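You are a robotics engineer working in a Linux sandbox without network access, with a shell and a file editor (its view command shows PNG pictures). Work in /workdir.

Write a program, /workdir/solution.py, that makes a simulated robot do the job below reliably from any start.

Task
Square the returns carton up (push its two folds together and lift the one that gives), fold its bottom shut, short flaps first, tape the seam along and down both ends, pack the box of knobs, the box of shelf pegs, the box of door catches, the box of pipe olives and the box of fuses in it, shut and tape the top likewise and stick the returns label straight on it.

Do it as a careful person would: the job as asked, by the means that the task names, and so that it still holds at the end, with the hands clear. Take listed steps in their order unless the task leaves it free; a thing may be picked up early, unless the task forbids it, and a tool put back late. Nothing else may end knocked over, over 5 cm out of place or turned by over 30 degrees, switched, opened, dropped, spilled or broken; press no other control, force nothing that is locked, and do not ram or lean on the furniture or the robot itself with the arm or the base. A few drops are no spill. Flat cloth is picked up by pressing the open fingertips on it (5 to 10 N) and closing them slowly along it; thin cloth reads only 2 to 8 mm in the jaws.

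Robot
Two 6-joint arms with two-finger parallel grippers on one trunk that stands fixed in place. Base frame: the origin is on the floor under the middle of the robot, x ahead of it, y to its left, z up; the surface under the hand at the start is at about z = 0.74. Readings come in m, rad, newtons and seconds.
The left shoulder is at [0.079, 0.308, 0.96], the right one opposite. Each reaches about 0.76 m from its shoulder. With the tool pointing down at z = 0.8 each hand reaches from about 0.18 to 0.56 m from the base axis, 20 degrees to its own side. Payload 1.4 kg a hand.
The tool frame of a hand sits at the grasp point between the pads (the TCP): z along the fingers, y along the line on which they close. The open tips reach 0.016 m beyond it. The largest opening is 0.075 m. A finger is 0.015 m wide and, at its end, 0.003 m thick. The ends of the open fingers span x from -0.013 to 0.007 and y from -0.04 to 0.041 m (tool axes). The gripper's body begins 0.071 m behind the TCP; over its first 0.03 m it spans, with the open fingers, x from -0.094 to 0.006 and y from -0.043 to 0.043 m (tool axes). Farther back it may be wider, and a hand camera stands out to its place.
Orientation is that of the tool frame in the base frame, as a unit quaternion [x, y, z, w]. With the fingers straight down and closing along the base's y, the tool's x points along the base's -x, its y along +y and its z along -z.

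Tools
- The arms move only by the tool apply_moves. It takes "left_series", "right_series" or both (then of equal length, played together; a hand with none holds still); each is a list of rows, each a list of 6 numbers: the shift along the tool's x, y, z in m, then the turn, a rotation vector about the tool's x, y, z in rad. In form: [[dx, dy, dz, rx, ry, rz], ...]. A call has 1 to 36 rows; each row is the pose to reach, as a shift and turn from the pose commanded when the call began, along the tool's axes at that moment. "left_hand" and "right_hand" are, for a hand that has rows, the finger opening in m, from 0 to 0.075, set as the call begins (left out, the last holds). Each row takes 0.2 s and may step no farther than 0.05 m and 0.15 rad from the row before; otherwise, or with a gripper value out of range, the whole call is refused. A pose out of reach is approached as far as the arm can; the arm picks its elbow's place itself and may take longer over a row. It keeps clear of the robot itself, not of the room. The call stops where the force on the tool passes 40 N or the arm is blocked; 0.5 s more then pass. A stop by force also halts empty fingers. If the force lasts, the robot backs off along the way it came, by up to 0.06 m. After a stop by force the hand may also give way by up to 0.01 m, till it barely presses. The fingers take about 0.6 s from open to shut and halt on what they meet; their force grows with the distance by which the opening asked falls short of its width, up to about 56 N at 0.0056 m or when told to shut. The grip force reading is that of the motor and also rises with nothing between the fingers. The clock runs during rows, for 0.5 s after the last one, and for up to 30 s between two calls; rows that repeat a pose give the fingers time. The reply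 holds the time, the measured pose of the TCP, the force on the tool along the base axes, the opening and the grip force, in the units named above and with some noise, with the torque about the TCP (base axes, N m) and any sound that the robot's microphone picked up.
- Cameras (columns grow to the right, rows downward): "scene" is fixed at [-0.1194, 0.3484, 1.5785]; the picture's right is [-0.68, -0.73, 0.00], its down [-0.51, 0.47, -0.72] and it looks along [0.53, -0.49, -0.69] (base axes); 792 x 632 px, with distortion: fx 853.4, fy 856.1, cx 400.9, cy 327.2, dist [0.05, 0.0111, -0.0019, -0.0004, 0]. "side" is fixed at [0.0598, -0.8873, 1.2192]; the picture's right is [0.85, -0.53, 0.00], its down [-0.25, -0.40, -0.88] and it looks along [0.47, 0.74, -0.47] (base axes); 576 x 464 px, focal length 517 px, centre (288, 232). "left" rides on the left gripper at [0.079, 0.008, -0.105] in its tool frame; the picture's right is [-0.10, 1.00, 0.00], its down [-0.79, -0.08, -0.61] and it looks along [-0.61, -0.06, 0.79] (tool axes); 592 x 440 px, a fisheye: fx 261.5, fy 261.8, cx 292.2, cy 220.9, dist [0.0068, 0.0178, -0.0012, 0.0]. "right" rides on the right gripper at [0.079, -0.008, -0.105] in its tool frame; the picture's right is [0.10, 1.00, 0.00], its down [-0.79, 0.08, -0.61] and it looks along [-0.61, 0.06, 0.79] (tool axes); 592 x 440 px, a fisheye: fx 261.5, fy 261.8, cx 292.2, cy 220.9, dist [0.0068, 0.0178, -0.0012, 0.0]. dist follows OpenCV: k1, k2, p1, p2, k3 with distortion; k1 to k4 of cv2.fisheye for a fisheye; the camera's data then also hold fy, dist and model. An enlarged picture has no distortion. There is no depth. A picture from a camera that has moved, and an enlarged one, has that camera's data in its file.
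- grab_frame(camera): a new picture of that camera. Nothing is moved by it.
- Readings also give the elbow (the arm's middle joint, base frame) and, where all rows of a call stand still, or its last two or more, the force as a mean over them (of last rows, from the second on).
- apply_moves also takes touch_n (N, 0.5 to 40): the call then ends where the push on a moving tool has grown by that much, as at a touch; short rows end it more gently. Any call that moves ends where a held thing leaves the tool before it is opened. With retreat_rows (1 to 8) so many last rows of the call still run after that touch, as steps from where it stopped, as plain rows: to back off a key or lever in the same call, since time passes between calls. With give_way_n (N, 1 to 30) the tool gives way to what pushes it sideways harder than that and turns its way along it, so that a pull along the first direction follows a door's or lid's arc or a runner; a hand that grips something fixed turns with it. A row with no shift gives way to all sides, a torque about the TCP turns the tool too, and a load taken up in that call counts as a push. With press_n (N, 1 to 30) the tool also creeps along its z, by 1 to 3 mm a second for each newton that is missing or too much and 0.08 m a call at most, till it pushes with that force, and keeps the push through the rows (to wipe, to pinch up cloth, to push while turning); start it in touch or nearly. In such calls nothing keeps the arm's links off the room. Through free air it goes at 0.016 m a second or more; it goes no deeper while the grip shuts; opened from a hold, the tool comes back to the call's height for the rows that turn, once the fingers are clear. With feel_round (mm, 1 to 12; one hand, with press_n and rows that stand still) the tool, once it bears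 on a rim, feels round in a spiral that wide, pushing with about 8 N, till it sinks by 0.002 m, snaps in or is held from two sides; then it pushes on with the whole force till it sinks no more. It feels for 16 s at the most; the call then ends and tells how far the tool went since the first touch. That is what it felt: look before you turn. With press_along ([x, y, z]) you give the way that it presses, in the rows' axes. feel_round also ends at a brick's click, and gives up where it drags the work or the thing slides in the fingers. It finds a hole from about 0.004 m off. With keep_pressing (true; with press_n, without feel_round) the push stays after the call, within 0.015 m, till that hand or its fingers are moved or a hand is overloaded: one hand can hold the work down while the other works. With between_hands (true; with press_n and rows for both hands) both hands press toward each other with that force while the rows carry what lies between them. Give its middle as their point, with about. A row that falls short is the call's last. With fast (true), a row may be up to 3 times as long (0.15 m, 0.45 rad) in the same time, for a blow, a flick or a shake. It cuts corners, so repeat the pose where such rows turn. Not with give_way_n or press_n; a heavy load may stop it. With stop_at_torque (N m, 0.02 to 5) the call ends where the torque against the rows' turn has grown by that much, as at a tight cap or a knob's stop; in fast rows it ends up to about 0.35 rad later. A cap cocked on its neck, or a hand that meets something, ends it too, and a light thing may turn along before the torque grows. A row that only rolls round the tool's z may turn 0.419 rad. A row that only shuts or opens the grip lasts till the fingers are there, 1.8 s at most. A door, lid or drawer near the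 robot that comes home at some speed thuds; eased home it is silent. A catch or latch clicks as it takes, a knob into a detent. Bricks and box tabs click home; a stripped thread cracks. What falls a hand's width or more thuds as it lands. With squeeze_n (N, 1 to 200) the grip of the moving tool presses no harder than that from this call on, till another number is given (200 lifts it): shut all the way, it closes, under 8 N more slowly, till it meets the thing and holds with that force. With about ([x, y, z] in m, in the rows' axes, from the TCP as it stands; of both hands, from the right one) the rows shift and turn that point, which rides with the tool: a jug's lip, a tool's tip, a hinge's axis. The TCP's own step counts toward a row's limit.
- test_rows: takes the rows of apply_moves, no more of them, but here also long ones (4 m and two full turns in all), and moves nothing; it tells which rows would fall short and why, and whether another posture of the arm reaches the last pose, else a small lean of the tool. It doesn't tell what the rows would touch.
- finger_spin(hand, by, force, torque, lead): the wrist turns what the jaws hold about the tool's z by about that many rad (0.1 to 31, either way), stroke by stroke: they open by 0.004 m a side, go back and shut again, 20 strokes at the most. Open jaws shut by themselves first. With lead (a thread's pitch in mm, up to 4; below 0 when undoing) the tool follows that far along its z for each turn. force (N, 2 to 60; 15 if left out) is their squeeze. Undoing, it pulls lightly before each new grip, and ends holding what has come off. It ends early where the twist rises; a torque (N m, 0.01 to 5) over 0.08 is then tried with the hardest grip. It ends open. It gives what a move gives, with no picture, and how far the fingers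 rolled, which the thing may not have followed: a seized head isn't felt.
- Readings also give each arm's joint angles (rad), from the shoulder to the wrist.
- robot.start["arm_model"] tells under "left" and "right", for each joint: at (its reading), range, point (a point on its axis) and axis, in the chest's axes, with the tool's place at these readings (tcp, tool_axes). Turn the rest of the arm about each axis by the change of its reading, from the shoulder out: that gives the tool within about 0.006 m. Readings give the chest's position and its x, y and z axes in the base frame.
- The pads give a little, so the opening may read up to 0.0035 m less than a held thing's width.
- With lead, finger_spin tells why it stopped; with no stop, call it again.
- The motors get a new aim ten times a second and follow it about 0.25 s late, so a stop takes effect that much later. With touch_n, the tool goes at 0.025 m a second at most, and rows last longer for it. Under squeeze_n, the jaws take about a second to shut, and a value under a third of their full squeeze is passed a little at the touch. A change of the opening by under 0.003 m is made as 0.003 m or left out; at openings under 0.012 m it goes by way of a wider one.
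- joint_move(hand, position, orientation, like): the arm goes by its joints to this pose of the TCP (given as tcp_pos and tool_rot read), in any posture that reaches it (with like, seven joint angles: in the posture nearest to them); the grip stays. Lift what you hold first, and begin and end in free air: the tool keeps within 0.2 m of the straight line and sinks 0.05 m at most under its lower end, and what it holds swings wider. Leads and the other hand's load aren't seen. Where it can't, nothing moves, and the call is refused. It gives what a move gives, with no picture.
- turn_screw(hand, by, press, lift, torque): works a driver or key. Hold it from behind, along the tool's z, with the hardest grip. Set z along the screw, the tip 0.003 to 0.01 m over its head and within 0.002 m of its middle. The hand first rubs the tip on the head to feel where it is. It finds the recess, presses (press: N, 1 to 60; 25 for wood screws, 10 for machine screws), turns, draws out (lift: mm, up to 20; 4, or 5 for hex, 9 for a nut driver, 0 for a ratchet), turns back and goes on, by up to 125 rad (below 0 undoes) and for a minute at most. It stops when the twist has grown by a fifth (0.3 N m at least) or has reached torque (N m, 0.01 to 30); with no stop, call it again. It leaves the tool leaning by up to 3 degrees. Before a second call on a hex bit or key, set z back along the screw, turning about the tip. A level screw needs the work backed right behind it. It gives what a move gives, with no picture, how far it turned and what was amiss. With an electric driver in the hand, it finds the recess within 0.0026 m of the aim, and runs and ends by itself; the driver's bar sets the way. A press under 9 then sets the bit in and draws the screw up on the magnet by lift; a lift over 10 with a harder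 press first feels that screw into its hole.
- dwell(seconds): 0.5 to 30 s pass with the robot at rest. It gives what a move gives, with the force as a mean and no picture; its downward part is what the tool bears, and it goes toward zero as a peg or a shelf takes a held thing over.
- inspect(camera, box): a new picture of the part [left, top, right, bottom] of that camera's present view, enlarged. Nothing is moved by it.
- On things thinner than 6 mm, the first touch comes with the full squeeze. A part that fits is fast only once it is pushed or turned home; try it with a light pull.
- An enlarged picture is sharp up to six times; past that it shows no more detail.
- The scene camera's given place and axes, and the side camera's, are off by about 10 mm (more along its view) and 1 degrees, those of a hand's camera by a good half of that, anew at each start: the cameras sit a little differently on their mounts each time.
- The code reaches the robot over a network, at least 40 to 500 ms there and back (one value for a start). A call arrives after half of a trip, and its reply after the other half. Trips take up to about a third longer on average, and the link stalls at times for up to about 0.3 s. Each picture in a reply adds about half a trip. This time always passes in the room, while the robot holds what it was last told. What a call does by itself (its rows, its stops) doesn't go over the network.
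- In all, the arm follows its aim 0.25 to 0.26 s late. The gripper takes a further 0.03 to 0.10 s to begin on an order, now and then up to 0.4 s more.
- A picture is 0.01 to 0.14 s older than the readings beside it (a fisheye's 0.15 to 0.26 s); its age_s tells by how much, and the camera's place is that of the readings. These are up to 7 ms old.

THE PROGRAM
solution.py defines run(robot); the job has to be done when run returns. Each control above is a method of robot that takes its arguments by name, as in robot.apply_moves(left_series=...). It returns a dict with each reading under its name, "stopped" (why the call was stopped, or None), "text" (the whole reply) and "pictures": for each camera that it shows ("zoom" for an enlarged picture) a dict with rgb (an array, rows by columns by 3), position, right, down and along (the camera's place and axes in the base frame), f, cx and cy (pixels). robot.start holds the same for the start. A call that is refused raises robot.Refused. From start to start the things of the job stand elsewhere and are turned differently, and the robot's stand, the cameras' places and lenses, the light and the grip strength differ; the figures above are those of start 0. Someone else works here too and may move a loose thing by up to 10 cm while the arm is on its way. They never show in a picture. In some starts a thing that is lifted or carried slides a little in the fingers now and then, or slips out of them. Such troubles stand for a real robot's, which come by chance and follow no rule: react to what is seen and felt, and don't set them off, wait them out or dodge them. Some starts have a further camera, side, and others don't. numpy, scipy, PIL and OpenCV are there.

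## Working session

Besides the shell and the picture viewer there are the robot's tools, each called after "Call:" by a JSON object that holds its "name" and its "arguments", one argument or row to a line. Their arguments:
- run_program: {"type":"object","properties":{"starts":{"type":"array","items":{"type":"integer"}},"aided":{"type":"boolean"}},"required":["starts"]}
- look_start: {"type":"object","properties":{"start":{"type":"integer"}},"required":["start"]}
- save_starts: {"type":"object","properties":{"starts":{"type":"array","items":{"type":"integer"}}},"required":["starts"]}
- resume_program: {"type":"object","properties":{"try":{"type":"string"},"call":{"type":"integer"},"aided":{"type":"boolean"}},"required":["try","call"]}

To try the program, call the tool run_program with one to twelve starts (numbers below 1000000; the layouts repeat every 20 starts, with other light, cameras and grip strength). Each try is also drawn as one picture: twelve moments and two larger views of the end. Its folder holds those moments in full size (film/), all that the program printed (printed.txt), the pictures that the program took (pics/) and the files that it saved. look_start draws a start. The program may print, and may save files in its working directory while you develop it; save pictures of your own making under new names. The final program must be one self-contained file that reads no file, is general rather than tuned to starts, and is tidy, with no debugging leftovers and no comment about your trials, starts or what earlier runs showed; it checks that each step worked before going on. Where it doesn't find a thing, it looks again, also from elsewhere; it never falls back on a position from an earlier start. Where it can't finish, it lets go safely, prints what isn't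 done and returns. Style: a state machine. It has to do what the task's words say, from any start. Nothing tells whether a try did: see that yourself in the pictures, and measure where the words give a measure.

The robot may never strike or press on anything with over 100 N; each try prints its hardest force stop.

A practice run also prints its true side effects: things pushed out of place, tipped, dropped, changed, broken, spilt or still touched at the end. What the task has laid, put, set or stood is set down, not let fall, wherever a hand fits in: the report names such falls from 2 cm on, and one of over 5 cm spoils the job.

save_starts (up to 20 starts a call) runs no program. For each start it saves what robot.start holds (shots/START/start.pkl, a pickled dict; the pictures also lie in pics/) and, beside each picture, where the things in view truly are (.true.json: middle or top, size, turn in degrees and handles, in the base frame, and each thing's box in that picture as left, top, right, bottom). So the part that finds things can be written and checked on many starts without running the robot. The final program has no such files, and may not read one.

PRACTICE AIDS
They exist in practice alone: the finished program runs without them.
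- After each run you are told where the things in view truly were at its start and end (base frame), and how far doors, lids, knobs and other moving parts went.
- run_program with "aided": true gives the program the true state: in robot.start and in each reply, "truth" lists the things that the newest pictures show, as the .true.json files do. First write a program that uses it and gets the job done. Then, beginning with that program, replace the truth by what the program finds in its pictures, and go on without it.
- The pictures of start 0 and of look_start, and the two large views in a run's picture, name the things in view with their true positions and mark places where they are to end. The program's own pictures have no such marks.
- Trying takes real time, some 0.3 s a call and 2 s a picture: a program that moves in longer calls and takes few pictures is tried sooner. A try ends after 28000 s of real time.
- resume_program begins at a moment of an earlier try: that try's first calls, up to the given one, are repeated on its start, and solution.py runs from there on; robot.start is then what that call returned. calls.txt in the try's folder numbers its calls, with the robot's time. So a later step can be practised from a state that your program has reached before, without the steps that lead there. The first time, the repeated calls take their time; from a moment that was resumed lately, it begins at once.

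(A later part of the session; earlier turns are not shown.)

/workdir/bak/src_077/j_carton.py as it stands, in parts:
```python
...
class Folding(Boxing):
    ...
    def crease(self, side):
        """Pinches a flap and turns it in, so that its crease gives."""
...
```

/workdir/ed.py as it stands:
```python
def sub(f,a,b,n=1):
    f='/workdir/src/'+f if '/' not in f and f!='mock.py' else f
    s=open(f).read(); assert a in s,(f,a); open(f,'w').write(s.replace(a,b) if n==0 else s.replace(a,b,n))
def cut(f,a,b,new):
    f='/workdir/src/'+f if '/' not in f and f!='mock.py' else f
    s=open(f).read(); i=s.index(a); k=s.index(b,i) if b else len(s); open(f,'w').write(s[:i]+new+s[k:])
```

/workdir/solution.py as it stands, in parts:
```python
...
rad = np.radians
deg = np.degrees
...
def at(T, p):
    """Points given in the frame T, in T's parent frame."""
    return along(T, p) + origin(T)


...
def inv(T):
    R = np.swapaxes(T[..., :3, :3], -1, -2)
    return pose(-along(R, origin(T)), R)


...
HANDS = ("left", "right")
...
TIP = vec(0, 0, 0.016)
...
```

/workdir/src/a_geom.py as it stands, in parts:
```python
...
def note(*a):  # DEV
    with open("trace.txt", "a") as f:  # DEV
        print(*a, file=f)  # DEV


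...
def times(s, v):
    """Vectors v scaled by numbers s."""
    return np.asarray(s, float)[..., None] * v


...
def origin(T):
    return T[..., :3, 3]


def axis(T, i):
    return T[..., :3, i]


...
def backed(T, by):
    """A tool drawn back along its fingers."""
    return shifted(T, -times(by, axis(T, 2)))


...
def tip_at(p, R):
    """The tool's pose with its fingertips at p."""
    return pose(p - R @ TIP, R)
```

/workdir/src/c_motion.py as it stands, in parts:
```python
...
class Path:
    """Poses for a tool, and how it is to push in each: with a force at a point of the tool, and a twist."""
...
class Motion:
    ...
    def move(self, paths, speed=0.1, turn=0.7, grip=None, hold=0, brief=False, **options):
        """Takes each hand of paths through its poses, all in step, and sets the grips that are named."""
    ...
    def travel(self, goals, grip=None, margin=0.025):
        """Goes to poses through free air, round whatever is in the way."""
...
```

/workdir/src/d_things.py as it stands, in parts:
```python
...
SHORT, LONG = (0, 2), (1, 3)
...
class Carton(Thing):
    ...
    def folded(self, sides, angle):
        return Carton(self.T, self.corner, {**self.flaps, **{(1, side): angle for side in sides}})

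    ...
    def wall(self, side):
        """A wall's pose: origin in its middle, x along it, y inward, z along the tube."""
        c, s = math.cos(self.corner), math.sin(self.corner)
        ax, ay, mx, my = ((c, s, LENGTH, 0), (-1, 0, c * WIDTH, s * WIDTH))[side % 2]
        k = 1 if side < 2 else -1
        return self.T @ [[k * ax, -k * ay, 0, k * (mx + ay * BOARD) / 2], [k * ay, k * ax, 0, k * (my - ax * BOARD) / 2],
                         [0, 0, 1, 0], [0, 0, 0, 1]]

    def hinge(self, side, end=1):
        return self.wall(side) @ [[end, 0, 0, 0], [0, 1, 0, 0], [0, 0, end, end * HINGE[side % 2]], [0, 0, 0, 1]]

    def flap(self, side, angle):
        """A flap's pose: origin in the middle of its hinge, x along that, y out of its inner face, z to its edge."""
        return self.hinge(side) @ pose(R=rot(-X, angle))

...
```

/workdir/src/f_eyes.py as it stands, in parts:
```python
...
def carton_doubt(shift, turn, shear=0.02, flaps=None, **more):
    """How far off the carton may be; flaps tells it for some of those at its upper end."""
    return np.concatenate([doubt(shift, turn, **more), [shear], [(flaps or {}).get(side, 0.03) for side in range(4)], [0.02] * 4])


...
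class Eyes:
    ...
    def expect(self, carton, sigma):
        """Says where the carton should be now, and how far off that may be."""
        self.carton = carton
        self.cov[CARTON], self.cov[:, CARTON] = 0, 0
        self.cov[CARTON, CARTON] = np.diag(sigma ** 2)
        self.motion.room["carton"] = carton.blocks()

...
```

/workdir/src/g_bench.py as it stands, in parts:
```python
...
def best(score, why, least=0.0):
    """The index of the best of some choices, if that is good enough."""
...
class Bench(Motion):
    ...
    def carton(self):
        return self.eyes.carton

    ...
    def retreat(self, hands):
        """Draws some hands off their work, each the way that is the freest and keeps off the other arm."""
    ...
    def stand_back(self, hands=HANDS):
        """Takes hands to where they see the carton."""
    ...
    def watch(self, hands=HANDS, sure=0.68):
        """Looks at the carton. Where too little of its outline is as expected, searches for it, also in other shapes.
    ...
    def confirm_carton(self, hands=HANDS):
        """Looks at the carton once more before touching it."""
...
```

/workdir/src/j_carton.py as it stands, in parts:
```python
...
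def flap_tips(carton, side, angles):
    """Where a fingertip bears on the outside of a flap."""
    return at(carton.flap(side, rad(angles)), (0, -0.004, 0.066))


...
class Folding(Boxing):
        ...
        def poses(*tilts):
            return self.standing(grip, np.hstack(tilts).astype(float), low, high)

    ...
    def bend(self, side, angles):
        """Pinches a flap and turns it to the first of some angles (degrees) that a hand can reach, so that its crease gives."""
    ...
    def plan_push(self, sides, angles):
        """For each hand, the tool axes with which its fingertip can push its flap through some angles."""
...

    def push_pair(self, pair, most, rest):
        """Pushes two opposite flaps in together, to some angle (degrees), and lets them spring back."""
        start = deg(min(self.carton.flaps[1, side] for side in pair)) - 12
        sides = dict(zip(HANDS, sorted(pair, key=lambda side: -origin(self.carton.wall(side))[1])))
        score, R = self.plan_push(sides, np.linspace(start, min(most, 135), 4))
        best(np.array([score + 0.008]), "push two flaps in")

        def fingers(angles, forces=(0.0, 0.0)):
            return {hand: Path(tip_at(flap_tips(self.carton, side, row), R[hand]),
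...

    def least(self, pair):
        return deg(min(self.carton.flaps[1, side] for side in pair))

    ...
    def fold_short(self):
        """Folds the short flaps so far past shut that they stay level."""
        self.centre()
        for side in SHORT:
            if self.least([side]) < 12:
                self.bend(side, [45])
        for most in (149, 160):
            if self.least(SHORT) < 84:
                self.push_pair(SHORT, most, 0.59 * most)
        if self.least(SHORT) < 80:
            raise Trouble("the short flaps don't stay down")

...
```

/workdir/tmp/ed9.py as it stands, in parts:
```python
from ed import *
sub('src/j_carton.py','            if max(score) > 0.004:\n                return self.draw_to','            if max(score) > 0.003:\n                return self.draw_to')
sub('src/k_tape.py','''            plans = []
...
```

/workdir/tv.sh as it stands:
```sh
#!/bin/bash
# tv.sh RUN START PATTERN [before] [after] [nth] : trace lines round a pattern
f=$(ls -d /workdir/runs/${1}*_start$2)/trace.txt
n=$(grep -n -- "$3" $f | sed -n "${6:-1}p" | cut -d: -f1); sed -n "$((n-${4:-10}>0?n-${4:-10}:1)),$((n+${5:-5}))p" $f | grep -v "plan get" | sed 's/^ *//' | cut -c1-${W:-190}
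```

```bash
cd /workdir && cat src/c_motion.py
```

```text
# ----------------------------------------------------------------------------
# Moving the arms.
# ----------------------------------------------------------------------------
ROW_TIME, ROW_SHIFT, ROW_TURN, ROWS = 0.2, 0.049, 0.148, 36
SIDE = {"left": 1, "right": -1}
PARKED = {hand: pose((0.27, 0.5 * side, 1.0), aimed(0.75 * side, 0.35)) for hand, side in SIDE.items()}


class Slipped(Trouble):
    """A held thing has left the fingers."""


class Blocked(Trouble):
    """An arm can't follow its command."""


class Crowded(Trouble):
    """The robot would stop a move, since it takes an arm too near itself or the other one."""


class Path:
    """Poses for a tool, and how it is to push in each: with a force at a point of the tool, and a twist."""

    def __init__(self, poses, force=NOWHERE, point=TIP, twist=NOWHERE):
        self.poses = np.reshape(poses, (-1, 4, 4))
        force = np.broadcast_to(force, (len(self.poses), 3))
        self.wrench = np.hstack([force, twist + np.cross(along(self.poses, point), force)])


class Arm:
    """One arm: where it is, where it is meant to be, and what it holds."""

    def __init__(self, hand, reply):
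        self.hand = hand
        self.linkage = AS_READ[hand]
        self.read(reply)
        self.rest()
        self.let_go()

    def read(self, reply):
        R = Rotation.from_quat(reply[self.hand + "_tool_rot"]).as_matrix()
        self.reported = pose(reply[self.hand + "_tcp_pos"], R)
        self.readings = AS_READ[self.hand].inverse(self.reported)[0]
        self.angles = reply[self.hand + "_joint angles"]
        self.width = reply[self.hand + "_gripper_width"]

    def rest(self):
        """Takes the present posture for the one that is commanded."""
        self.meant = self.sent = self.readings
        self.wrench, self.trend, self.trim = np.zeros((3, 6))

    def relax(self):
        """Drops what was added to the commands to make up for friction."""
        self.trim = np.zeros(6)

    def take(self, weight, middle, balls=NO_BALLS):
        self.weight, self.middle, self.held = weight, middle, balls

    def let_go(self):
        self.take(0.0, NOWHERE)

    @property
    def joints(self):
        """The readings, less what the joints give under the present load."""
        return self.readings - self.linkage.give * (self.sent - self.readings)

    @property
    def now(self):
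        return self.linkage.forward(self.joints)

    @property
    def goal(self):
        return self.linkage.forward(self.meant)

    def balls(self, Q=None, width=None):
        return self.linkage.balls(self.joints if Q is None else Q, self.width if width is None else width, self.held)

    def bearing(self, poses, wrench):
        """The postures for some poses, and those to command so that the soft joints hold them under load."""
        Q = self.linkage.inverse(poses)[0]
        load = np.concatenate(np.broadcast_arrays(Z, np.cross(along(poses, self.middle), Z)), -1) * self.weight
        return Q, Q + self.linkage.torques(Q, wrench + load) * (1 + self.linkage.give) / STIFFNESS

    def strain(self, poses, loaded):
        """How far commanded postures lie ahead of their poses, as a share of what an arm bears for long."""
        distance, angle = gap(self.linkage.forward(loaded), poses)
        return np.maximum(distance / 0.12, angle / 0.42)

    def commands(self, poses, wrench, brief=False):
        """The postures to command for a row of poses, each joint led by as much as friction holds it back."""
        (Q, loaded), trends = self.bearing(poses, wrench), []
        if not brief:
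            loaded = Q + times(1 / np.maximum(self.strain(poses, loaded), 1), loaded - Q)
        for step in np.diff(np.vstack([self.meant, Q]), axis=0):
            self.trend = np.clip(self.trend + step / 0.006, -1, 1)
            trends.append(self.trend)
        self.meant, self.wrench = Q[-1], wrench[-1]
        return np.clip(loaded + FRICTION_LAG * trends + self.trim, JOINT_LOW, JOINT_HIGH)


class Motion:
    """Plans free ways for the two arms, and turns poses in the base frame into rows."""

    def __init__(self, robot):
        self.robot = robot
        self.arms = {hand: Arm(hand, robot.start) for hand in HANDS}
        self.room = dict(FIXTURES)
        self.heard = []

    def read(self, reply):
        for arm in self.arms.values():
            arm.read(reply)
        self.heard += [sound.strip() for sound in str(reply.get("heard") or "").split(",") if sound]
        self.reply = reply  # DEV
        return reply

    def blocks(self, but=()):
        return [b for name, blocks in self.room.items() if name not in but for b in blocks]

    def rate(self, hand, poses, width=0.0, but=(), solid=(), held=NO_BALLS, wrench=None, **exempt):
        """How well an arm can take each row of poses: about its least gap, in m, or below zero.
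        A stretched elbow rates low, since the force readings run wild there."""
        arm = self.arms[hand]
        Q, spare = arm.linkage.inverse(poses)
        if wrench is not None:
            loaded = arm.bearing(poses, wrench)[1]
            spare = np.minimum(spare, 0.05 + np.minimum(loaded - JOINT_LOW, JOINT_HIGH - loaded).min(-1))
        spare = np.atleast_1d(spare.min(-1))
        score, reached = spare - 1, spare > 0.04
        if reached.any():
            Q = Q.reshape(-1, *Q.shape[-2:])[reached]
            gaps = gaps_of(arm.linkage.balls(Q, width, held), [*self.blocks(but), *solid], **exempt)
            gaps = np.minimum(gaps, 0.0025 + 0.07 * np.maximum(Q[..., 2] - STRETCHED, 0))
            score[reached] = np.minimum(gaps.min(-1), 0.08 * spare[reached])
        return score

    def move(self, paths, speed=0.1, turn=0.7, grip=None, hold=0, brief=False, **options):
        """Takes each hand of paths through its poses, all in step, and sets the grips that are named."""
        paths = {hand: path if isinstance(path, Path) else Path(path) for hand, path in paths.items()}
        count = max([len(path.poses) for path in paths.values()] + [1])
        ways, lengths = {}, np.zeros(count)
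        for hand in {*paths, *(grip or ())}:
            arm = self.arms[hand]
            poses, wrench = arm.goal[None], arm.wrench[None]
            if hand in paths:
                poses, wrench = np.concatenate([poses, paths[hand].poses]), np.vstack([wrench, paths[hand].wrench])
            index = np.minimum(np.arange(count + 1), len(poses) - 1)
            ways[hand] = poses[index], wrench[index]
            told = arm.linkage.forward(arm.bearing(*ways[hand])[1])
            distance, angle = gap(told[:-1], told[1:])
            lengths = np.max([lengths, distance / (speed * ROW_TIME), angle / (turn * ROW_TIME)], 0)
        marks = np.concatenate([[0], np.cumsum(lengths + 1e-6)])
        stops = [0] + [marks[i + 1] for i in range(count) if i == count - 1 or lengths[i:i + 2].max() > 1]
        rows = np.concatenate([np.linspace(a, b, math.ceil(b - a) + 1)[1:] for a, b in zip(stops, stops[1:])])
        place = np.interp(np.pad(rows, (0, hold), "edge"), marks, np.arange(count + 1))
        i = np.minimum(place.astype(int), count - 1)
        s = place - i
        self.send({hand: self.arms[hand].commands(between(poses[i], poses[i + 1], s),
                                                  wrench[i] + times(s, wrench[i + 1] - wrench[i]), brief)
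                   for hand, (poses, wrench) in ways.items()}, grip, **options)

    def send(self, postures, grip=None, tested=False, **options):
        """Plays rows of postures, with more of them between those that lie too far apart."""
        postures = {hand: np.vstack([self.arms[hand].sent, Q]) for hand, Q in postures.items()}
        while True:
            poses = {hand: AS_READ[hand].forward(Q) for hand, Q in postures.items()}
            steps = [np.maximum(*np.divide(gap(T[:-1], T[1:]), [[ROW_SHIFT], [ROW_TURN]])) for T in poses.values()]
            long = np.flatnonzero(np.max(steps, 0) > 1)
            if not len(long):
                break
            postures = {hand: np.insert(Q, long + 1, (Q[long] + Q[long + 1]) / 2, 0) for hand, Q in postures.items()}
        call = {hand + "_hand": float(np.clip(width, 0, OPEN)) for hand, width in (grip or {}).items()}
        first = 0
        while first < len(steps[0]):
            rows = {hand: inv(T[first]) @ T[first + 1:first + 1 + ROWS] for hand, T in poses.items()}
            wide = np.max([gap(S, pose())[1] for S in rows.values()], 0) > 2.6
            n = int(np.argmax(wide)) if wide.any() else len(wide)
            series = {hand + "_series": np.hstack([origin(S), rotvec(S[:, :3, :3])])[:n].round(6).tolist() for hand, S in rows.items()}
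            if tested and any("fall short" in key for key in self.robot.test_rows(**series)):
                note("!!! crowded", self.robot.test_rows(**series)["text"][:200])  # DEV
                for arm in map(self.arms.get, postures):
                    arm.meant, arm.wrench = arm.joints, np.zeros(6)
                raise Crowded("the arms are in each other's way")
            reply = self.read(self.robot.apply_moves(**series, **call, **options))
            first, call = first + n, {}
            for hand, Q in postures.items():
                self.arms[hand].sent = Q[first]
            self.trace(postures, first == len(steps[0]))  # DEV
            self.check(reply, postures)

    def check(self, reply, hands):
        """Raises Trouble if a call was cut short, with the commanded poses known again."""
        short = [key for key in reply if key.startswith(("left hand", "right hand"))]
        if not reply["stopped"] and not short:
            return
        for hand in sorted(HANDS, key=lambda hand: hand in hands):
            self.anchor(self.arms[hand])
        why = reply["stopped"] or short[0]
        if "robot's body" in reply["text"]:
            self.room["robot"] = [(T, half + 0.01) for T, half in self.room["robot"]]
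        raise (Slipped if "left the tool" in why else Blocked if "blocked" in why else Trouble)(why.split(";")[0])

    def anchor(self, arm):
        """Commands an arm to stay where it is, with what it holds."""
        arm.rest()
        Q, loaded = arm.bearing(arm.goal, arm.wrench)
        arm.sent = arm.readings + loaded - Q
        T = AS_READ[arm.hand].forward(arm.sent)
        try:
            self.read(self.robot.joint_move(hand=arm.hand, position=origin(T).tolist(), like=arm.angles,
                                            orientation=Rotation.from_matrix(T[:3, :3]).as_quat().tolist()))
        except self.robot.Refused:
            arm.rest()

    def grip(self, widths, hold=2, **options):
        self.move({}, grip=widths, hold=hold, **options)

    def off_course(self, hand):
        arm = self.arms[hand]
        return origin(arm.now) - origin(arm.goal)

    def settle(self, *hands, within=0.002):
        """Takes up what the joints' friction has left of the way to the poses that are meant.
        A hand that is farther off has met something, and is left as it is. An arm that reaches far out sways,
        and is given time to come to rest."""
        for most in (0.014, 0.022, 0.022):
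            swaying, postures = {hand: [self.arms[hand].sent] * 2 for hand in hands if self.arms[hand].meant[2] < SWAYING}, {}
            if swaying:
                self.send(swaying)
            for arm in map(self.arms.get, hands):
                distance, angle = gap(arm.now, arm.goal)
                if within < max(distance, 0.1 * angle) < most:
                    left = np.clip(arm.linkage.step(arm.meant, nudge_between(arm.now, arm.goal)), -0.06, 0.06)
                    trend = np.where(np.abs(left) > 0.002, np.sign(left), arm.trend)
                    arm.trim = arm.trim + np.where(trend * arm.trend > 0, left, 0)
                    arm.trend = trend
                    postures[arm.hand] = arm.commands(arm.goal[None], arm.wrench[None]).repeat(2, 0)
            if not postures:
                return
            self.send(postures)
            hands, within = list(postures), 1.4 * within

    def way(self, hand, T, width, other, margin, wary=0.0):
        """Postures along a free way to a pose, with the other arm in the posture given, if any; or None.
        A wary way keeps so much farther from that arm."""
        arm, solid = self.arms[hand], self.blocks()
        partner = (vec(0, 0, -9)[None], vec(0.0)) if other is None else self.arms[OTHER[hand]].balls(other)
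        goal = np.clip(arm.linkage.inverse(T)[0], JOINT_LOW, JOINT_HIGH)
        if gaps_of(arm.balls(goal, width), [], other=partner) < 0.002:
            return None

        def gaps(Q):
            """Besides the gaps: the wrist stays ahead of the shoulder, and the elbow bent."""
            out = dot(arm.linkage.chain(Q)[0][..., 4, :] - SHOULDER[hand], heading(Q[..., 0]))
            balls = arm.balls(Q, width)
            bent = np.minimum(out - 0.03, 0.1 * (Q[..., 2] - STRETCHED))
            return np.stack([np.minimum(gaps_of(balls, solid), bent), off_balls(*balls, *partner) - wary], -1)

        return route(arm.meant, goal, gaps, margin)

    def ways(self, goals, widths, margin, wary=0.0):
        """A free way for each hand, if they go one after the other; or None."""
        orders = [list(goals), list(goals)[::-1]][:len(goals)]
        for order, margin in [(order, m) for m in (margin, margin / 2, margin / 5) for order in orders]:
            ways, other = {}, self.arms[OTHER[order[0]]].joints
            for hand in order:
                ways[hand] = self.way(hand, goals[hand], widths[hand], other, margin, wary)
                if ways[hand] is None:
                    break
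                other = ways[hand][-1]
            else:
                return ways
        for hand in goals: note("  no way", hand, origin(self.arms[hand].now).round(2), origin(goals[hand]).round(2), "other", origin(self.arms[OTHER[hand]].now).round(2), [(n, round(float(gaps_of(self.arms[hand].balls(Q, widths[hand]), b)), 3)) for Q in (self.arms[hand].meant, self.arms[hand].linkage.inverse(goals[hand])[0]) for n, b in self.room.items() if gaps_of(self.arms[hand].balls(Q, widths[hand]), b) < 0.01], [round(float(gaps_of(self.arms[hand].balls(Q, widths[hand]), [], other=self.arms[OTHER[hand]].balls())), 3) for Q in (self.arms[hand].meant, self.arms[hand].linkage.inverse(goals[hand])[0])])  # DEV
        return None

    def travel(self, goals, grip=None, margin=0.025):
        """Goes to poses through free air, round whatever is in the way."""
        grip = grip or {}
        widths = {hand: max(self.arms[hand].width, grip.get(hand, 0)) for hand in goals}
        for wary in (0, 0.015, 0.03, 0.05):
            ways = self.ways(goals, widths, margin, wary)
            if ways is None and len(goals) == 2 and goals is not PARKED:
                self.travel(PARKED)
                ways = self.ways(goals, widths, margin, wary)
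            if ways is None:
                break
            with contextlib.suppress(Crowded):
                return self.follow(ways, widths, grip, margin + 2 * wary)
        raise Trouble("an arm finds no free way")

    def follow(self, ways, widths, grip, margin):
        """Takes the arms along free ways: both at once where they keep a margin between them, else in turn."""
        turns = [{hand: Q} for hand, Q in ways.items()]
        if len(ways) == 2:
            count = max(map(len, ways.values()))
            both = {hand: ndimage.zoom(Q, (count / len(Q), 1), order=1, mode="nearest") for hand, Q in ways.items()}
            left, right = (self.arms[hand].balls(both[hand], widths[hand]) for hand in HANDS)
            if off_balls(*left, *right).min() > margin:
                turns = [both]
        for postures in turns:
            for hand in postures:
                self.arms[hand].relax()
            self.move({hand: self.arms[hand].linkage.forward(Q) for hand, Q in postures.items()}, 0.23, 0.68,
                      {hand: grip[hand] for hand in postures if hand in grip}, hold=1, tested=True)

    def calls(self):  # DEV
        return getattr(self.robot, "_n", 1) - 1 + getattr(self, "base", 0)  # DEV

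    def trace(self, hands, last):  # DEV
        reply = self.reply  # DEV
        s = f"[{self.calls()}] t={reply['time_s']:.1f}"  # DEV
        for h in sorted(hands):  # DEV
            arm = self.arms[h]  # DEV
            e = (origin(arm.now) - origin(arm.goal)) * 1000 * last  # DEV
            a = deg(gap(arm.now, arm.goal)[1]) * last  # DEV
            s += f" {h[0]} p={(origin(arm.now) * 1000).round().astype(int).tolist()} e={e.round().astype(int).tolist()} a={a:.0f}{' q=%.2f/%.2f' % (arm.readings[2], arm.sent[2]) if arm.readings[2] < 0.85 else ''} F={np.round(reply[h + '_force']).astype(int).tolist()} w={arm.width * 1000:.0f}{'/%.0f' % reply[h + '_gripper_force'] if reply[h + '_gripper_force'] > 3 and arm.width > 0.0009 else ''}".replace(", ", ",")  # DEV
        s += "".join(f" | {k}: {v}" for k, v in reply.items() if v and not k.startswith(("left_", "right_", "chest", "text", "time_s", "pictures", "truth", "arm_model", "stops so", "stopped in")) and "joints allow" not in k)  # DEV
        note("   ", s[:300])  # DEV
```

```bash
cd /workdir && for r in "088 405" "092 497"; do echo "== $r"; W=210 ./tv.sh $r "TROUBLE.*stay folded" 36 0; done
```

```text
== 088 405
[264] t=332.1 l p=[433,-2,1001] e=[-1,1,-1] a=0 F=[-2,2,0] w=3/50
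[265] t=338.6 l p=[386,-46,968] e=[0,0,1] a=1 F=[0,-1,6] w=3/51
[266] t=340.7 l p=[411,-26,993] e=[1,-1,-2] a=1 F=[0,-1,-2] w=49
[267] t=342.0 l p=[378,0,1009] e=[2,-2,0] a=0 F=[1,-1,0] w=49
see watch [271] sc+si+le+ri share 0.96 m 0.96 n 904 0.96/0.94/0.98/0.93 p [ 0.437 -0.135  0.877] wall [ 0.372 -0.193  0.877] yaw -48.7 up 1.00 corner 90 flaps [95, 29, 94, -2] TRUE [0.374, -0.193, 0.876] yaw -4
pinch 3 left 0.0151 [-0.1    0.     0.074] [ 0.98  0.   -0.17]
plan bend a flap: 0.0151 (1 of 1)
[273] t=345.9 l p=[278,-86,1009] e=[4,0,-1] a=0 F=[-1,0,0] w=49
see watch [277] sc+si+le+ri share 0.96 m 0.96 n 910 0.98/0.96/0.95/0.95 p [ 0.437 -0.135  0.877] wall [ 0.372 -0.192  0.877] yaw -48.7 up 1.00 corner 90 flaps [95, 29, 94, -3] TRUE [0.374, -0.193, 0.876] yaw -4
[278] t=348.6 l p=[305,-120,1001] e=[2,0,-1] a=1 F=[-1,2,0] w=49
[279] t=351.3 l p=[306,-121,1003] e=[3,-1,1] a=0 F=[-1,1,1] w=3/51
[280] t=357.8 l p=[355,-75,967] e=[2,1,0] a=1 F=[1,-2,5] w=3/51
[281] t=359.9 l p=[330,-95,994] e=[1,1,-2] a=0 F=[-1,1,-2] w=50
[282] t=361.2 l p=[304,-63,1004] e=[1,-1,1] a=0 F=[1,-1,0] w=50
see watch [286] sc+si+le+ri share 0.96 m 0.96 n 983 0.98/0.94/0.94/0.94 p [ 0.436 -0.136  0.877] wall [ 0.369 -0.191  0.877] yaw -48.5 up 1.00 corner 88 flaps [96, 29, 94, 27] TRUE [0.371, -0.192, 0.876] yaw -4
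plan push two flaps in: 0.0316 (1 of 1)
[288] t=366.5 l p=[488,-37,1023] e=[4,2,0] a=1 F=[-3,1,-1] w=0 r p=[332,-183,1032] e=[-1,0,1] a=1 F=[2,1,1] w=0
see watch [292] sc+si+le+ri share 0.97 m 0.97 n 826 0.98/0.96/0.95/0.96 p [ 0.436 -0.137  0.877] wall [ 0.369 -0.191  0.877] yaw -48.5 up 1.00 corner 88 flaps [95, 29, 93, 28] TRUE [0.371, -0.192, 0.876] yaw -4
[293] t=369.2 l p=[491,-76,1000] e=[0,1,-1] a=0 F=[-4,2,0] w=0 r p=[366,-181,1004] e=[-1,1,1] a=0 F=[0,1,2] w=0
tips [15. 15.] [0.065 0.067]
[294] t=370.7 l p=[467,-95,982] e=[-2,2,-3] a=0 F=[5,1,3] w=0 r p=[389,-160,987] e=[-1,3,0] a=1 F=[-4,-1,3] w=0
tips [47. 46.] [0.064 0.067]
[295] t=372.0 l p=[475,-105,967] e=[21,5,11] a=5 F=[5,1,4] w=0 r p=[401,-149,960] e=[-3,0,2] a=1 F=[-3,-1,4] w=0
tips [57. 74.] [0.053 0.065]
[296] t=373.4 l p=[456,-105,926] e=[5,7,-18] a=4 F=[1,0,0] w=0 r p=[405,-146,946] e=[-1,1,1] a=0 F=[0,0,2] w=0
tips [104.  86.] [0.058 0.067]
[297] t=374.7 l p=[452,-105,919] e=[0,7,-18] a=4 F=[1,0,0] w=0 r p=[403,-147,940] e=[-3,0,1] a=1 F=[0,-2,6] w=0
tips [110.  92.] [0.064 0.064]
[298] t=376.8 l p=[452,-105,919] e=[0,7,-18] a=4 F=[2,0,2] w=0 r p=[404,-148,940] e=[-3,0,1] a=1 F=[-1,0,7] w=0
tips [110.  91.] [0.063 0.064]
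[299] t=379.2 l p=[481,-85,998] e=[0,1,2] a=0 F=[-5,1,-1] w=0 r p=[379,-171,1002] e=[3,3,3] a=1 F=[1,0,1] w=0
[300] t=380.5 l p=[478,-57,1043] e=[1,-1,-5] a=0 F=[1,-1,-1] w=0 r p=[353,-172,1054] e=[2,2,1] a=0 F=[1,-1,-2] w=0
[302] t=382.4 l p=[386,35,1063] e=[2,-1,-4] a=1 F=[1,-1,1] w=0 r p=[287,-190,1084] e=[1,1,0] a=0 F=[-1,1,-3] w=0
see watch [306] sc+si+le+ri share 0.36 m 0.36 n 957 0.47/0.30/0.26/0.33 p [ 0.427 -0.15   0.876] wall [ 0.368 -0.214  0.876] yaw -49.7 up 1.00 corner 97 flaps [95, 47, 94, 57] TRUE [0.318, -0.234, 0.876] yaw -5
see seek [308] sc+si+le+ri share 0.85 m 0.85 n 703 0.94/0.84/0.73/0.88 p [ 0.384 -0.18   0.877] wall [ 0.315 -0.233  0.877] yaw -50.1 up 1.00 corner 88 flaps [95, 54, 94, 42] TRUE [0.318, -0.234, 0.876] yaw -50
see rival [308] sc+si+le+ri share 0.88 m 0.88 n 749 0.96/0.87/0.81/0.90 p [ 0.384 -0.18   0.877] wall [ 0.315 -0.233  0.877] yaw -50.0 up 1.00 corner 88 flaps [95, 24, 94, 41] TRUE [0.318, -0.234, 0.876] yaw -5
!!! TROUBLE BOTTOM_LONG the long flaps don't stay folded
== 092 497
pinch 1 left 0.0156 [0.1   0.    0.074] [-0.94  0.   -0.34]
plan bend a flap: 0.0156 (1 of 1)
[694] t=833.8 l p=[449,22,929] e=[2,1,-3] a=0 F=[1,0,1] w=50
see watch [698] sc+si+le+ri share 0.97 m 0.97 n 670 1.00/0.99/0.94/0.96 p [ 0.459 -0.147  0.792] wall [ 0.389 -0.198  0.792] yaw -54.5 up 1.00 corner 90 flaps [94, -1, 84, -2] TRUE [0.53, -0.095, 0.792] yaw -55
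[699] t=836.2 l p=[470,-13,916] e=[-2,2,-1] a=1 F=[-2,2,1] w=50
[700] t=839.0 l p=[471,-15,916] e=[-1,-1,0] a=0 F=[-3,2,0] w=3/37
[701] t=845.3 l p=[419,-53,884] e=[-1,-2,3] a=1 F=[1,-2,6] w=3/37
[702] t=847.3 l p=[445,-33,909] e=[0,1,-1] a=0 F=[0,0,-2] w=50
[703] t=848.6 l p=[418,-4,926] e=[2,-1,2] a=1 F=[1,-1,0] w=50
see watch [707] sc+si+le+ri share 0.97 m 0.97 n 756 0.98/0.98/0.95/0.96 p [ 0.46  -0.146  0.792] wall [ 0.39  -0.197  0.792] yaw -54.0 up 1.00 corner 90 flaps [95, 28, 85, -2] TRUE [0.53, -0.094, 0.792] yaw -54
pinch 3 left 0.0152 [-0.1    0.     0.074] [ 0.98  0.   -0.17]
plan bend a flap: 0.0152 (1 of 1)
[709] t=851.8 l p=[304,-82,924] e=[1,0,-1] a=1 F=[0,0,2] w=50
see watch [713] sc+si+le+ri share 0.97 m 0.97 n 727 0.96/0.99/0.97/0.97 p [ 0.459 -0.147  0.792] wall [ 0.389 -0.198  0.792] yaw -54.0 up 1.00 corner 90 flaps [95, 28, 85, -2] TRUE [0.53, -0.094, 0.792] yaw -54
[714] t=854.1 l p=[327,-119,919] e=[-2,-1,2] a=0 F=[-2,1,1] w=50
[715] t=857.4 l p=[329,-119,918] e=[0,-1,1] a=0 F=[-2,2,-1] w=3/38
[716] t=863.8 l p=[384,-80,881] e=[2,0,-1] a=2 F=[0,1,5] w=3/37
[717] t=865.9 l p=[354,-98,908] e=[-1,1,-2] a=0 F=[1,0,-1] w=50
[718] t=867.1 l p=[331,-62,914] e=[-1,-1,-3] a=0 F=[1,-1,0] w=50
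see watch [722] sc+si+le+ri share 0.96 m 0.96 n 768 0.97/0.99/0.96/0.95 p [ 0.46  -0.147  0.792] wall [ 0.39  -0.198  0.792] yaw -53.3 up 1.00 corner 90 flaps [95, 28, 86, 28] TRUE [0.53, -0.093, 0.792] yaw -54
plan push two flaps in: 0.0313 (1 of 1)
[724] t=873.4 l p=[505,-51,937] e=[-4,0,-1] a=0 F=[-2,2,-1] w=0 r p=[364,-203,954] e=[-1,1,0] a=0 F=[1,0,1] w=0
see watch [728] sc+si+le+ri share 0.96 m 0.96 n 659 0.97/0.98/0.98/0.93 p [ 0.46  -0.147  0.792] wall [ 0.39  -0.199  0.792] yaw -53.3 up 1.00 corner 90 flaps [95, 28, 86, 28] TRUE [0.53, -0.093, 0.792] yaw -54
[729] t=875.7 l p=[514,-90,918] e=[-2,0,2] a=0 F=[-5,2,1] w=0 r p=[390,-193,918] e=[-2,0,-1] a=0 F=[-1,0,0] w=0
tips [17. 15.] [0.069 0.064]
[730] t=877.3 l p=[493,-106,898] e=[1,1,-3] a=0 F=[6,0,2] w=0 r p=[417,-175,907] e=[2,1,3] a=1 F=[-4,-1,3] w=0
tips [46. 45.] [0.063 0.07 ]
[731] t=878.5 l p=[494,-112,890] e=[18,7,18] a=4 F=[2,2,5] w=0 r p=[433,-163,880] e=[2,1,4] a=1 F=[-3,-2,5] w=0
tips [51. 72.] [0.059 0.07 ]
[732] t=880.6 l p=[501,-117,891] e=[26,3,26] a=7 F=[0,1,3] w=0 r p=[436,-162,876] e=[4,2,7] a=2 F=[-1,-2,1] w=0 | stopped: stopped in row 4 (left hand): the arm was blocked; the commanded pose is now the measur
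tips [45. 77.] [0.054 0.071]
[735] t=884.0 l p=[505,-97,911] e=[0,0,0] a=0 F=[-3,1,0] w=0 r p=[400,-186,914] e=[-1,1,-2] a=0 F=[2,1,0] w=0
[736] t=885.3 l p=[500,-68,957] e=[-1,0,-7] a=1 F=[3,-1,0] w=0 r p=[382,-192,969] e=[0,1,-3] a=0 F=[0,0,-1] w=0
[738] t=888.0 l p=[400,69,1049] e=[3,0,0] a=0 F=[1,1,1] w=0 r p=[257,-244,1049] e=[-1,1,0] a=0 F=[0,1,-1] w=0
see watch [742] sc+si+le+ri share 0.85 m 0.85 n 643 0.92/0.97/0.64/0.86 p [ 0.459 -0.147  0.792] wall [ 0.39  -0.199  0.793] yaw -53.6 up 1.00 corner 90 flaps [95, 59, 86, 41] TRUE [0.531, -0.093, 0.792] yaw -5
see rival [742] sc+si+le+ri share 0.92 m 0.92 n 675 0.99/1.00/0.76/0.90 p [ 0.46  -0.148  0.793] wall [ 0.39  -0.199  0.793] yaw -53.7 up 1.00 corner 90 flaps [95, 32, 86, 41] TRUE [0.531, -0.093, 0.792] yaw -5
!!! TROUBLE TOP_LONG the long flaps don't stay folded
```

```bash
cd /workdir && cat ed.py && python3 - <<'E'
from ed import *
cut('j_carton.py','    def push_pair(self, pair, most, rest):','    def least(self, pair):','''    def push_pair(self, pair, most, rest, push):
        """Pushes two opposite flaps in together, to some angle (degrees), and lets them spring back. A flap that is
        ahead stays so, lest the other one's push shove the carton away."""
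        sides = dict(zip(HANDS, sorted(pair, key=lambda side: -origin(self.carton.wall(side))[1])))
        start = self.least(pair) - 12
        ahead = np.array([min(self.least([side]) - self.least(pair), 25) for side in sides.values()])
        score, R = self.plan_push(sides, np.linspace(start, min(most, 135), 4))
        best(np.array([score + 0.008]), "push two flaps in")

        def fingers(angles, forces=(0.0, 0.0)):
            """The push leans toward a flap's edge, since a finger that lags tends to slide toward the crease."""
            return {hand: Path(tip_at(flap_tips(self.carton, side, row), R[hand]),
                               times(force, axis(self.carton.flap(side, rad(row - 2 * push)), 1)))
                    for (hand, side), row, force in zip(sides.items(), angles, forces)}

        def reached():
            _, y, z = np.transpose([at(inv(self.carton.hinge(side)) @ self.arms[hand].now, TIP) for hand, side in sides.items()])
            note("    tips", (deg(np.arctan2(y, z)) + 3.5).round(), np.hypot(y, z).round(3))  # DEV
            return deg(np.arctan2(y, z)) + 3.5

        aim = angle = start + ahead
        self.travel({hand: backed(path.poses[0], 0.045) for hand, path in fingers(aim[:, None]).items()}, dict.fromkeys(HANDS, 0))
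        self.confirm_carton()
        self.move(fingers(aim[:, None]))
        forces = np.full(2, 4.0)
        with contextlib.suppress(Blocked):
            for step in range(12):
                before, angle = angle, reached()
                stalled = (aim == most) & (angle < before + 2) & ((angle > most - 10) | (forces > 8))
                if np.all((angle > most - 4) | stalled):
                    break
                forces = np.clip(forces + 10 * rad(aim - angle - 4), push if step else 2, 10)
                behind = (angle - ahead).min()
                angles = np.linspace(np.maximum(behind + ahead, aim - 10).clip(0, most), (behind + ahead + 30).clip(0, most), 7)[1:].T
                self.move(fingers(angles, forces), speed=0.09)
                aim = angles[:, -1]
            self.move(fingers(np.minimum(aim, angle + 8)[:, None], forces), hold=6)
        back = np.linspace(reached(), rest - 25, 12).T
        self.move(fingers(back, np.interp(back, (rest, most), (0, 2))))
        self.eyes.expect(self.carton.folded(pair, rad(rest)), carton_doubt(0.008, 0.06, 0.05, dict.fromkeys(pair, 0.1)))
        self.retreat(HANDS)
        self.stand_back()
        self.watch()

''')
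sub('j_carton.py','self.push_pair(SHORT, most, 0.59 * most)','self.push_pair(SHORT, most, 0.59 * most, 2)')
sub('j_carton.py','''            if self.least([side]) < 12:
                self.bend(side, [58, 45])
        if self.least(LONG) < 44:
            self.push_pair(LONG, 92, 52)''','''            if self.least([side]) < 32:
                self.bend(side, [70, 58, 45])
        if self.least(LONG) < 44:
            self.push_pair(LONG, 92, 52, 6.5)''')
sub('j_carton.py','forces > 8','forces > push / 2 + 6')
E
cat allmock.sh; sed -n 1,84p src/z_dev.py
```

```text
def sub(f,a,b,n=1):
    f='/workdir/src/'+f if '/' not in f and f!='mock.py' else f
    s=open(f).read(); assert a in s,(f,a); open(f,'w').write(s.replace(a,b) if n==0 else s.replace(a,b,n))
def cut(f,a,b,new):
    f='/workdir/src/'+f if '/' not in f and f!='mock.py' else f
    s=open(f).read(); i=s.index(a); k=s.index(b,i) if b else len(s); open(f,'w').write(s[:i]+new+s[k:])
#!/bin/bash
cd /workdir; export OMP_NUM_THREADS=1 OPENBLAS_NUM_THREADS=1
(python3 mock.py $(seq 0 9) > tmp/s_a.txt 2>&1 & python3 mock.py $(seq 10 19) > tmp/s_b.txt 2>&1; wait); cat tmp/s_a.txt tmp/s_b.txt | grep -v "^Not done" | cut -c1-200


# ---- development only -------------------------------------------------------
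np.set_printoptions(suppress=True, linewidth=200)
def dev_start():
    m = re.search(r"start(\d+)", os.getcwd()); return int(m.group(1)) if m else -1
def plain(o):
    if isinstance(o, enum.Enum): return ("@enum", o.name)
    if isinstance(o, dict): return ("@dict", [(plain(k), plain(v)) for k, v in o.items()])
    if isinstance(o, (list, tuple)): return ("@list" if isinstance(o, list) else "@tuple", [plain(v) for v in o])
    if globals().get(type(o).__name__) is type(o) and type(o).__name__ != "Rotation":
        return ("@obj", type(o).__name__, {k: plain(v) for k, v in o.__dict__.items() if k not in ("robot", "mishaps", "motion", "tone", "rgb", "views_seen", "reply", "last", "truth") and not (k == "arms" and isinstance(o, Eyes))})
    return o
def unplain(o):
    if not isinstance(o, tuple): return o
    if o[0] == "@enum": return State[o[1].replace("LABEL", "PEEL")]
    if o[0] == "@dict": return {unplain(k): unplain(v) for k, v in o[1]}
    if o[0] == "@obj":
        x = object.__new__(globals()[o[1]]); x.__dict__.update({k: unplain(v) for k, v in o[2].items()}); return x
    return (list if o[0] == "@list" else tuple)(unplain(v) for v in o[1])
def dev_truth(self):
    T = getattr(self.eyes, "truth", {})
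    c = T.get("returns carton")
    if not c: return ""
    return f" TRUE {c['centre']} yaw {c['yaw']} tilt {c['tilt']} " + " ".join("".join(w[0] for w in n.split()[2:]) + f"={t['now']:.0f}" for n, t in T.items() if "now" in t and "carton" in n and abs(t["now"]) > 3)
def show(self, label, views, fit):
    if fit is None: return note(f"  see {label}: nothing")
    t = fit.thing
    s = f"  see {label} [{self.calls()}] {'+'.join(v.camera[:2] for v in views)} share {fit.share:.2f} m {fit.merit:.2f} n {fit.count} " + "/".join(f"{(m > 0.3).mean():.2f}" if len(m) else "-" for m in fit.met)
    if isinstance(t, Carton):
        s += f" p {origin(t.T).round(3)} wall {origin(t.wall(3)).round(3)} yaw {deg(yaw_of(axis(t.T, 0))):.1f} up {axis(t.T, 2)[2]:.2f} corner {deg(t.corner):.0f} flaps {[round(deg(t.flaps[1, k])) for k in range(4)]}" + ("" if label in ("learn", "flat") else dev_truth(self))
    else:
        s += f" p {at(t.T, GUN_MIDDLE if isinstance(t, Gun) else NOWHERE).round(3)} yaw {deg(yaw_of(axis(t.T, 0))):.1f}"
        for n, k in getattr(self.eyes, "truth", {}).items():
            if n.split()[-1] in label.split() and "carton" not in n: s += f" TRUE {k.get('centre')} {k.get('yaw')} {k.get('tilt')}"
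    note(s)
    os.makedirs("see", exist_ok=True)
    name = f"see/{self.calls():04d}_{len(os.listdir('see')):03d}_{label.split(' shown')[0].replace(' ', '_')}"
    shown = [v for v in views if True][-4:] if len(views) != len(fit.cameras) else views
    ims = []
    for v in views[:16]:
        match = [T for T in fit.cameras if gap(T, v.T)[0] < 0.06 and gap(T, v.T)[1] < 0.25]
        if not match: continue
        T0, v.T = v.T, min(match, key=lambda T: gap(T, v.T)[0] + gap(T, v.T)[1])
        im = v.rgb.copy(); O = Outline(v, t, self.screens("carton") if isinstance(t, Carton) else (), spacing=6)
        for p, k in zip(O.uv, O.met()): cv2.circle(im, tuple((p * 16).astype(int)), 18, (0, 255, 0) if k > 0.3 else (255, 0, 255), -1, cv2.LINE_AA, 4)
        v.T = T0
        ims.append(cv2.resize(im, (528, 420), interpolation=cv2.INTER_AREA))
    if ims: cv2.imwrite(name + ".jpg", np.hstack(ims[:4])[:, :, ::-1])
    if len(views) <= 4:
        with open(name + ".pkl", "wb") as f:
            pickle.dump({"job": plain(self), "views": plain(views), "fit": plain(t), "images": [cv2.imencode(".jpg", v.rgb, [cv2.IMWRITE_JPEG_QUALITY, 97, cv2.IMWRITE_JPEG_SAMPLING_FACTOR, cv2.IMWRITE_JPEG_SAMPLING_FACTOR_444])[1] for v in views]}, f)
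def checkpoint(self):
    t = getattr(self, "reply", self.robot.start)["time_s"]
    note(f"=== {self.state.name} call {self.calls()} t={t:.1f} real {time.time() - T_REAL:.0f}")
    with open(f"cp_{self.calls():04d}_{self.state.name}.pkl", "wb") as f: pickle.dump({"t": t, "call": self.calls(), "job": plain(self)}, f)
    return self.state.name in STOP
def dump(self, views):
    with open("survey.pkl", "wb") as f:
        pickle.dump({"job": plain(self), "views": plain(views), "images": [cv2.imencode(".jpg", v.rgb, [cv2.IMWRITE_JPEG_QUALITY, 97, cv2.IMWRITE_JPEG_SAMPLING_FACTOR, cv2.IMWRITE_JPEG_SAMPLING_FACTOR_444])[1] for v in views]}, f)
    if DUMP_ONLY: raise SystemExit
Job.show, Job.checkpoint, Job.dump = show, checkpoint, dump
T_REAL = time.time()
def revive(data, robot):
    job = unplain(data); job.robot = robot; job.__dict__.setdefault("taped", None); job.__dict__.setdefault("tows_left", 3); job.__dict__.setdefault("missed", []); job.mishaps = Trouble, robot.Refused, ValueError, LookupError; job.eyes.motion, job.eyes.arms = job, job.arms
    return job
def run(robot):
    import traceback
    robot.no_side = dev_start() // 20 % 2 == 1 and NO_SIDE
    job = None
    if robot.start["time_s"] > 0:
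        found = []
        for f in glob.glob(f"/workdir/runs/{RESUME}*_start{dev_start()}/cp_*.pkl"):
            call = int(os.path.basename(f).split("_")[1])
            try: t = [float(l.split()[1]) for l in open(os.path.dirname(f) + "/calls.txt") if l.split()[0] == str(call)]
            except OSError: continue
            if t and abs(t[0] - robot.start["time_s"]) < 2.5: found.append(f)
        f = max(found); d = pickle.load(open(f, "rb"))
        job = revive(d["job"], robot); job.base = d["call"]; job.tries = dict.fromkeys(State, 0); note("resumed", f)
    else: job = Job(robot)
    try: (EXPERIMENT or Job.run)(job)
    except SystemExit: pass
    except Exception: note("!!! CRASH", traceback.format_exc()); raise
STOP, NO_SIDE, EXPERIMENT, RESUME, DUMP_ONLY = (), True, None, "", False
```

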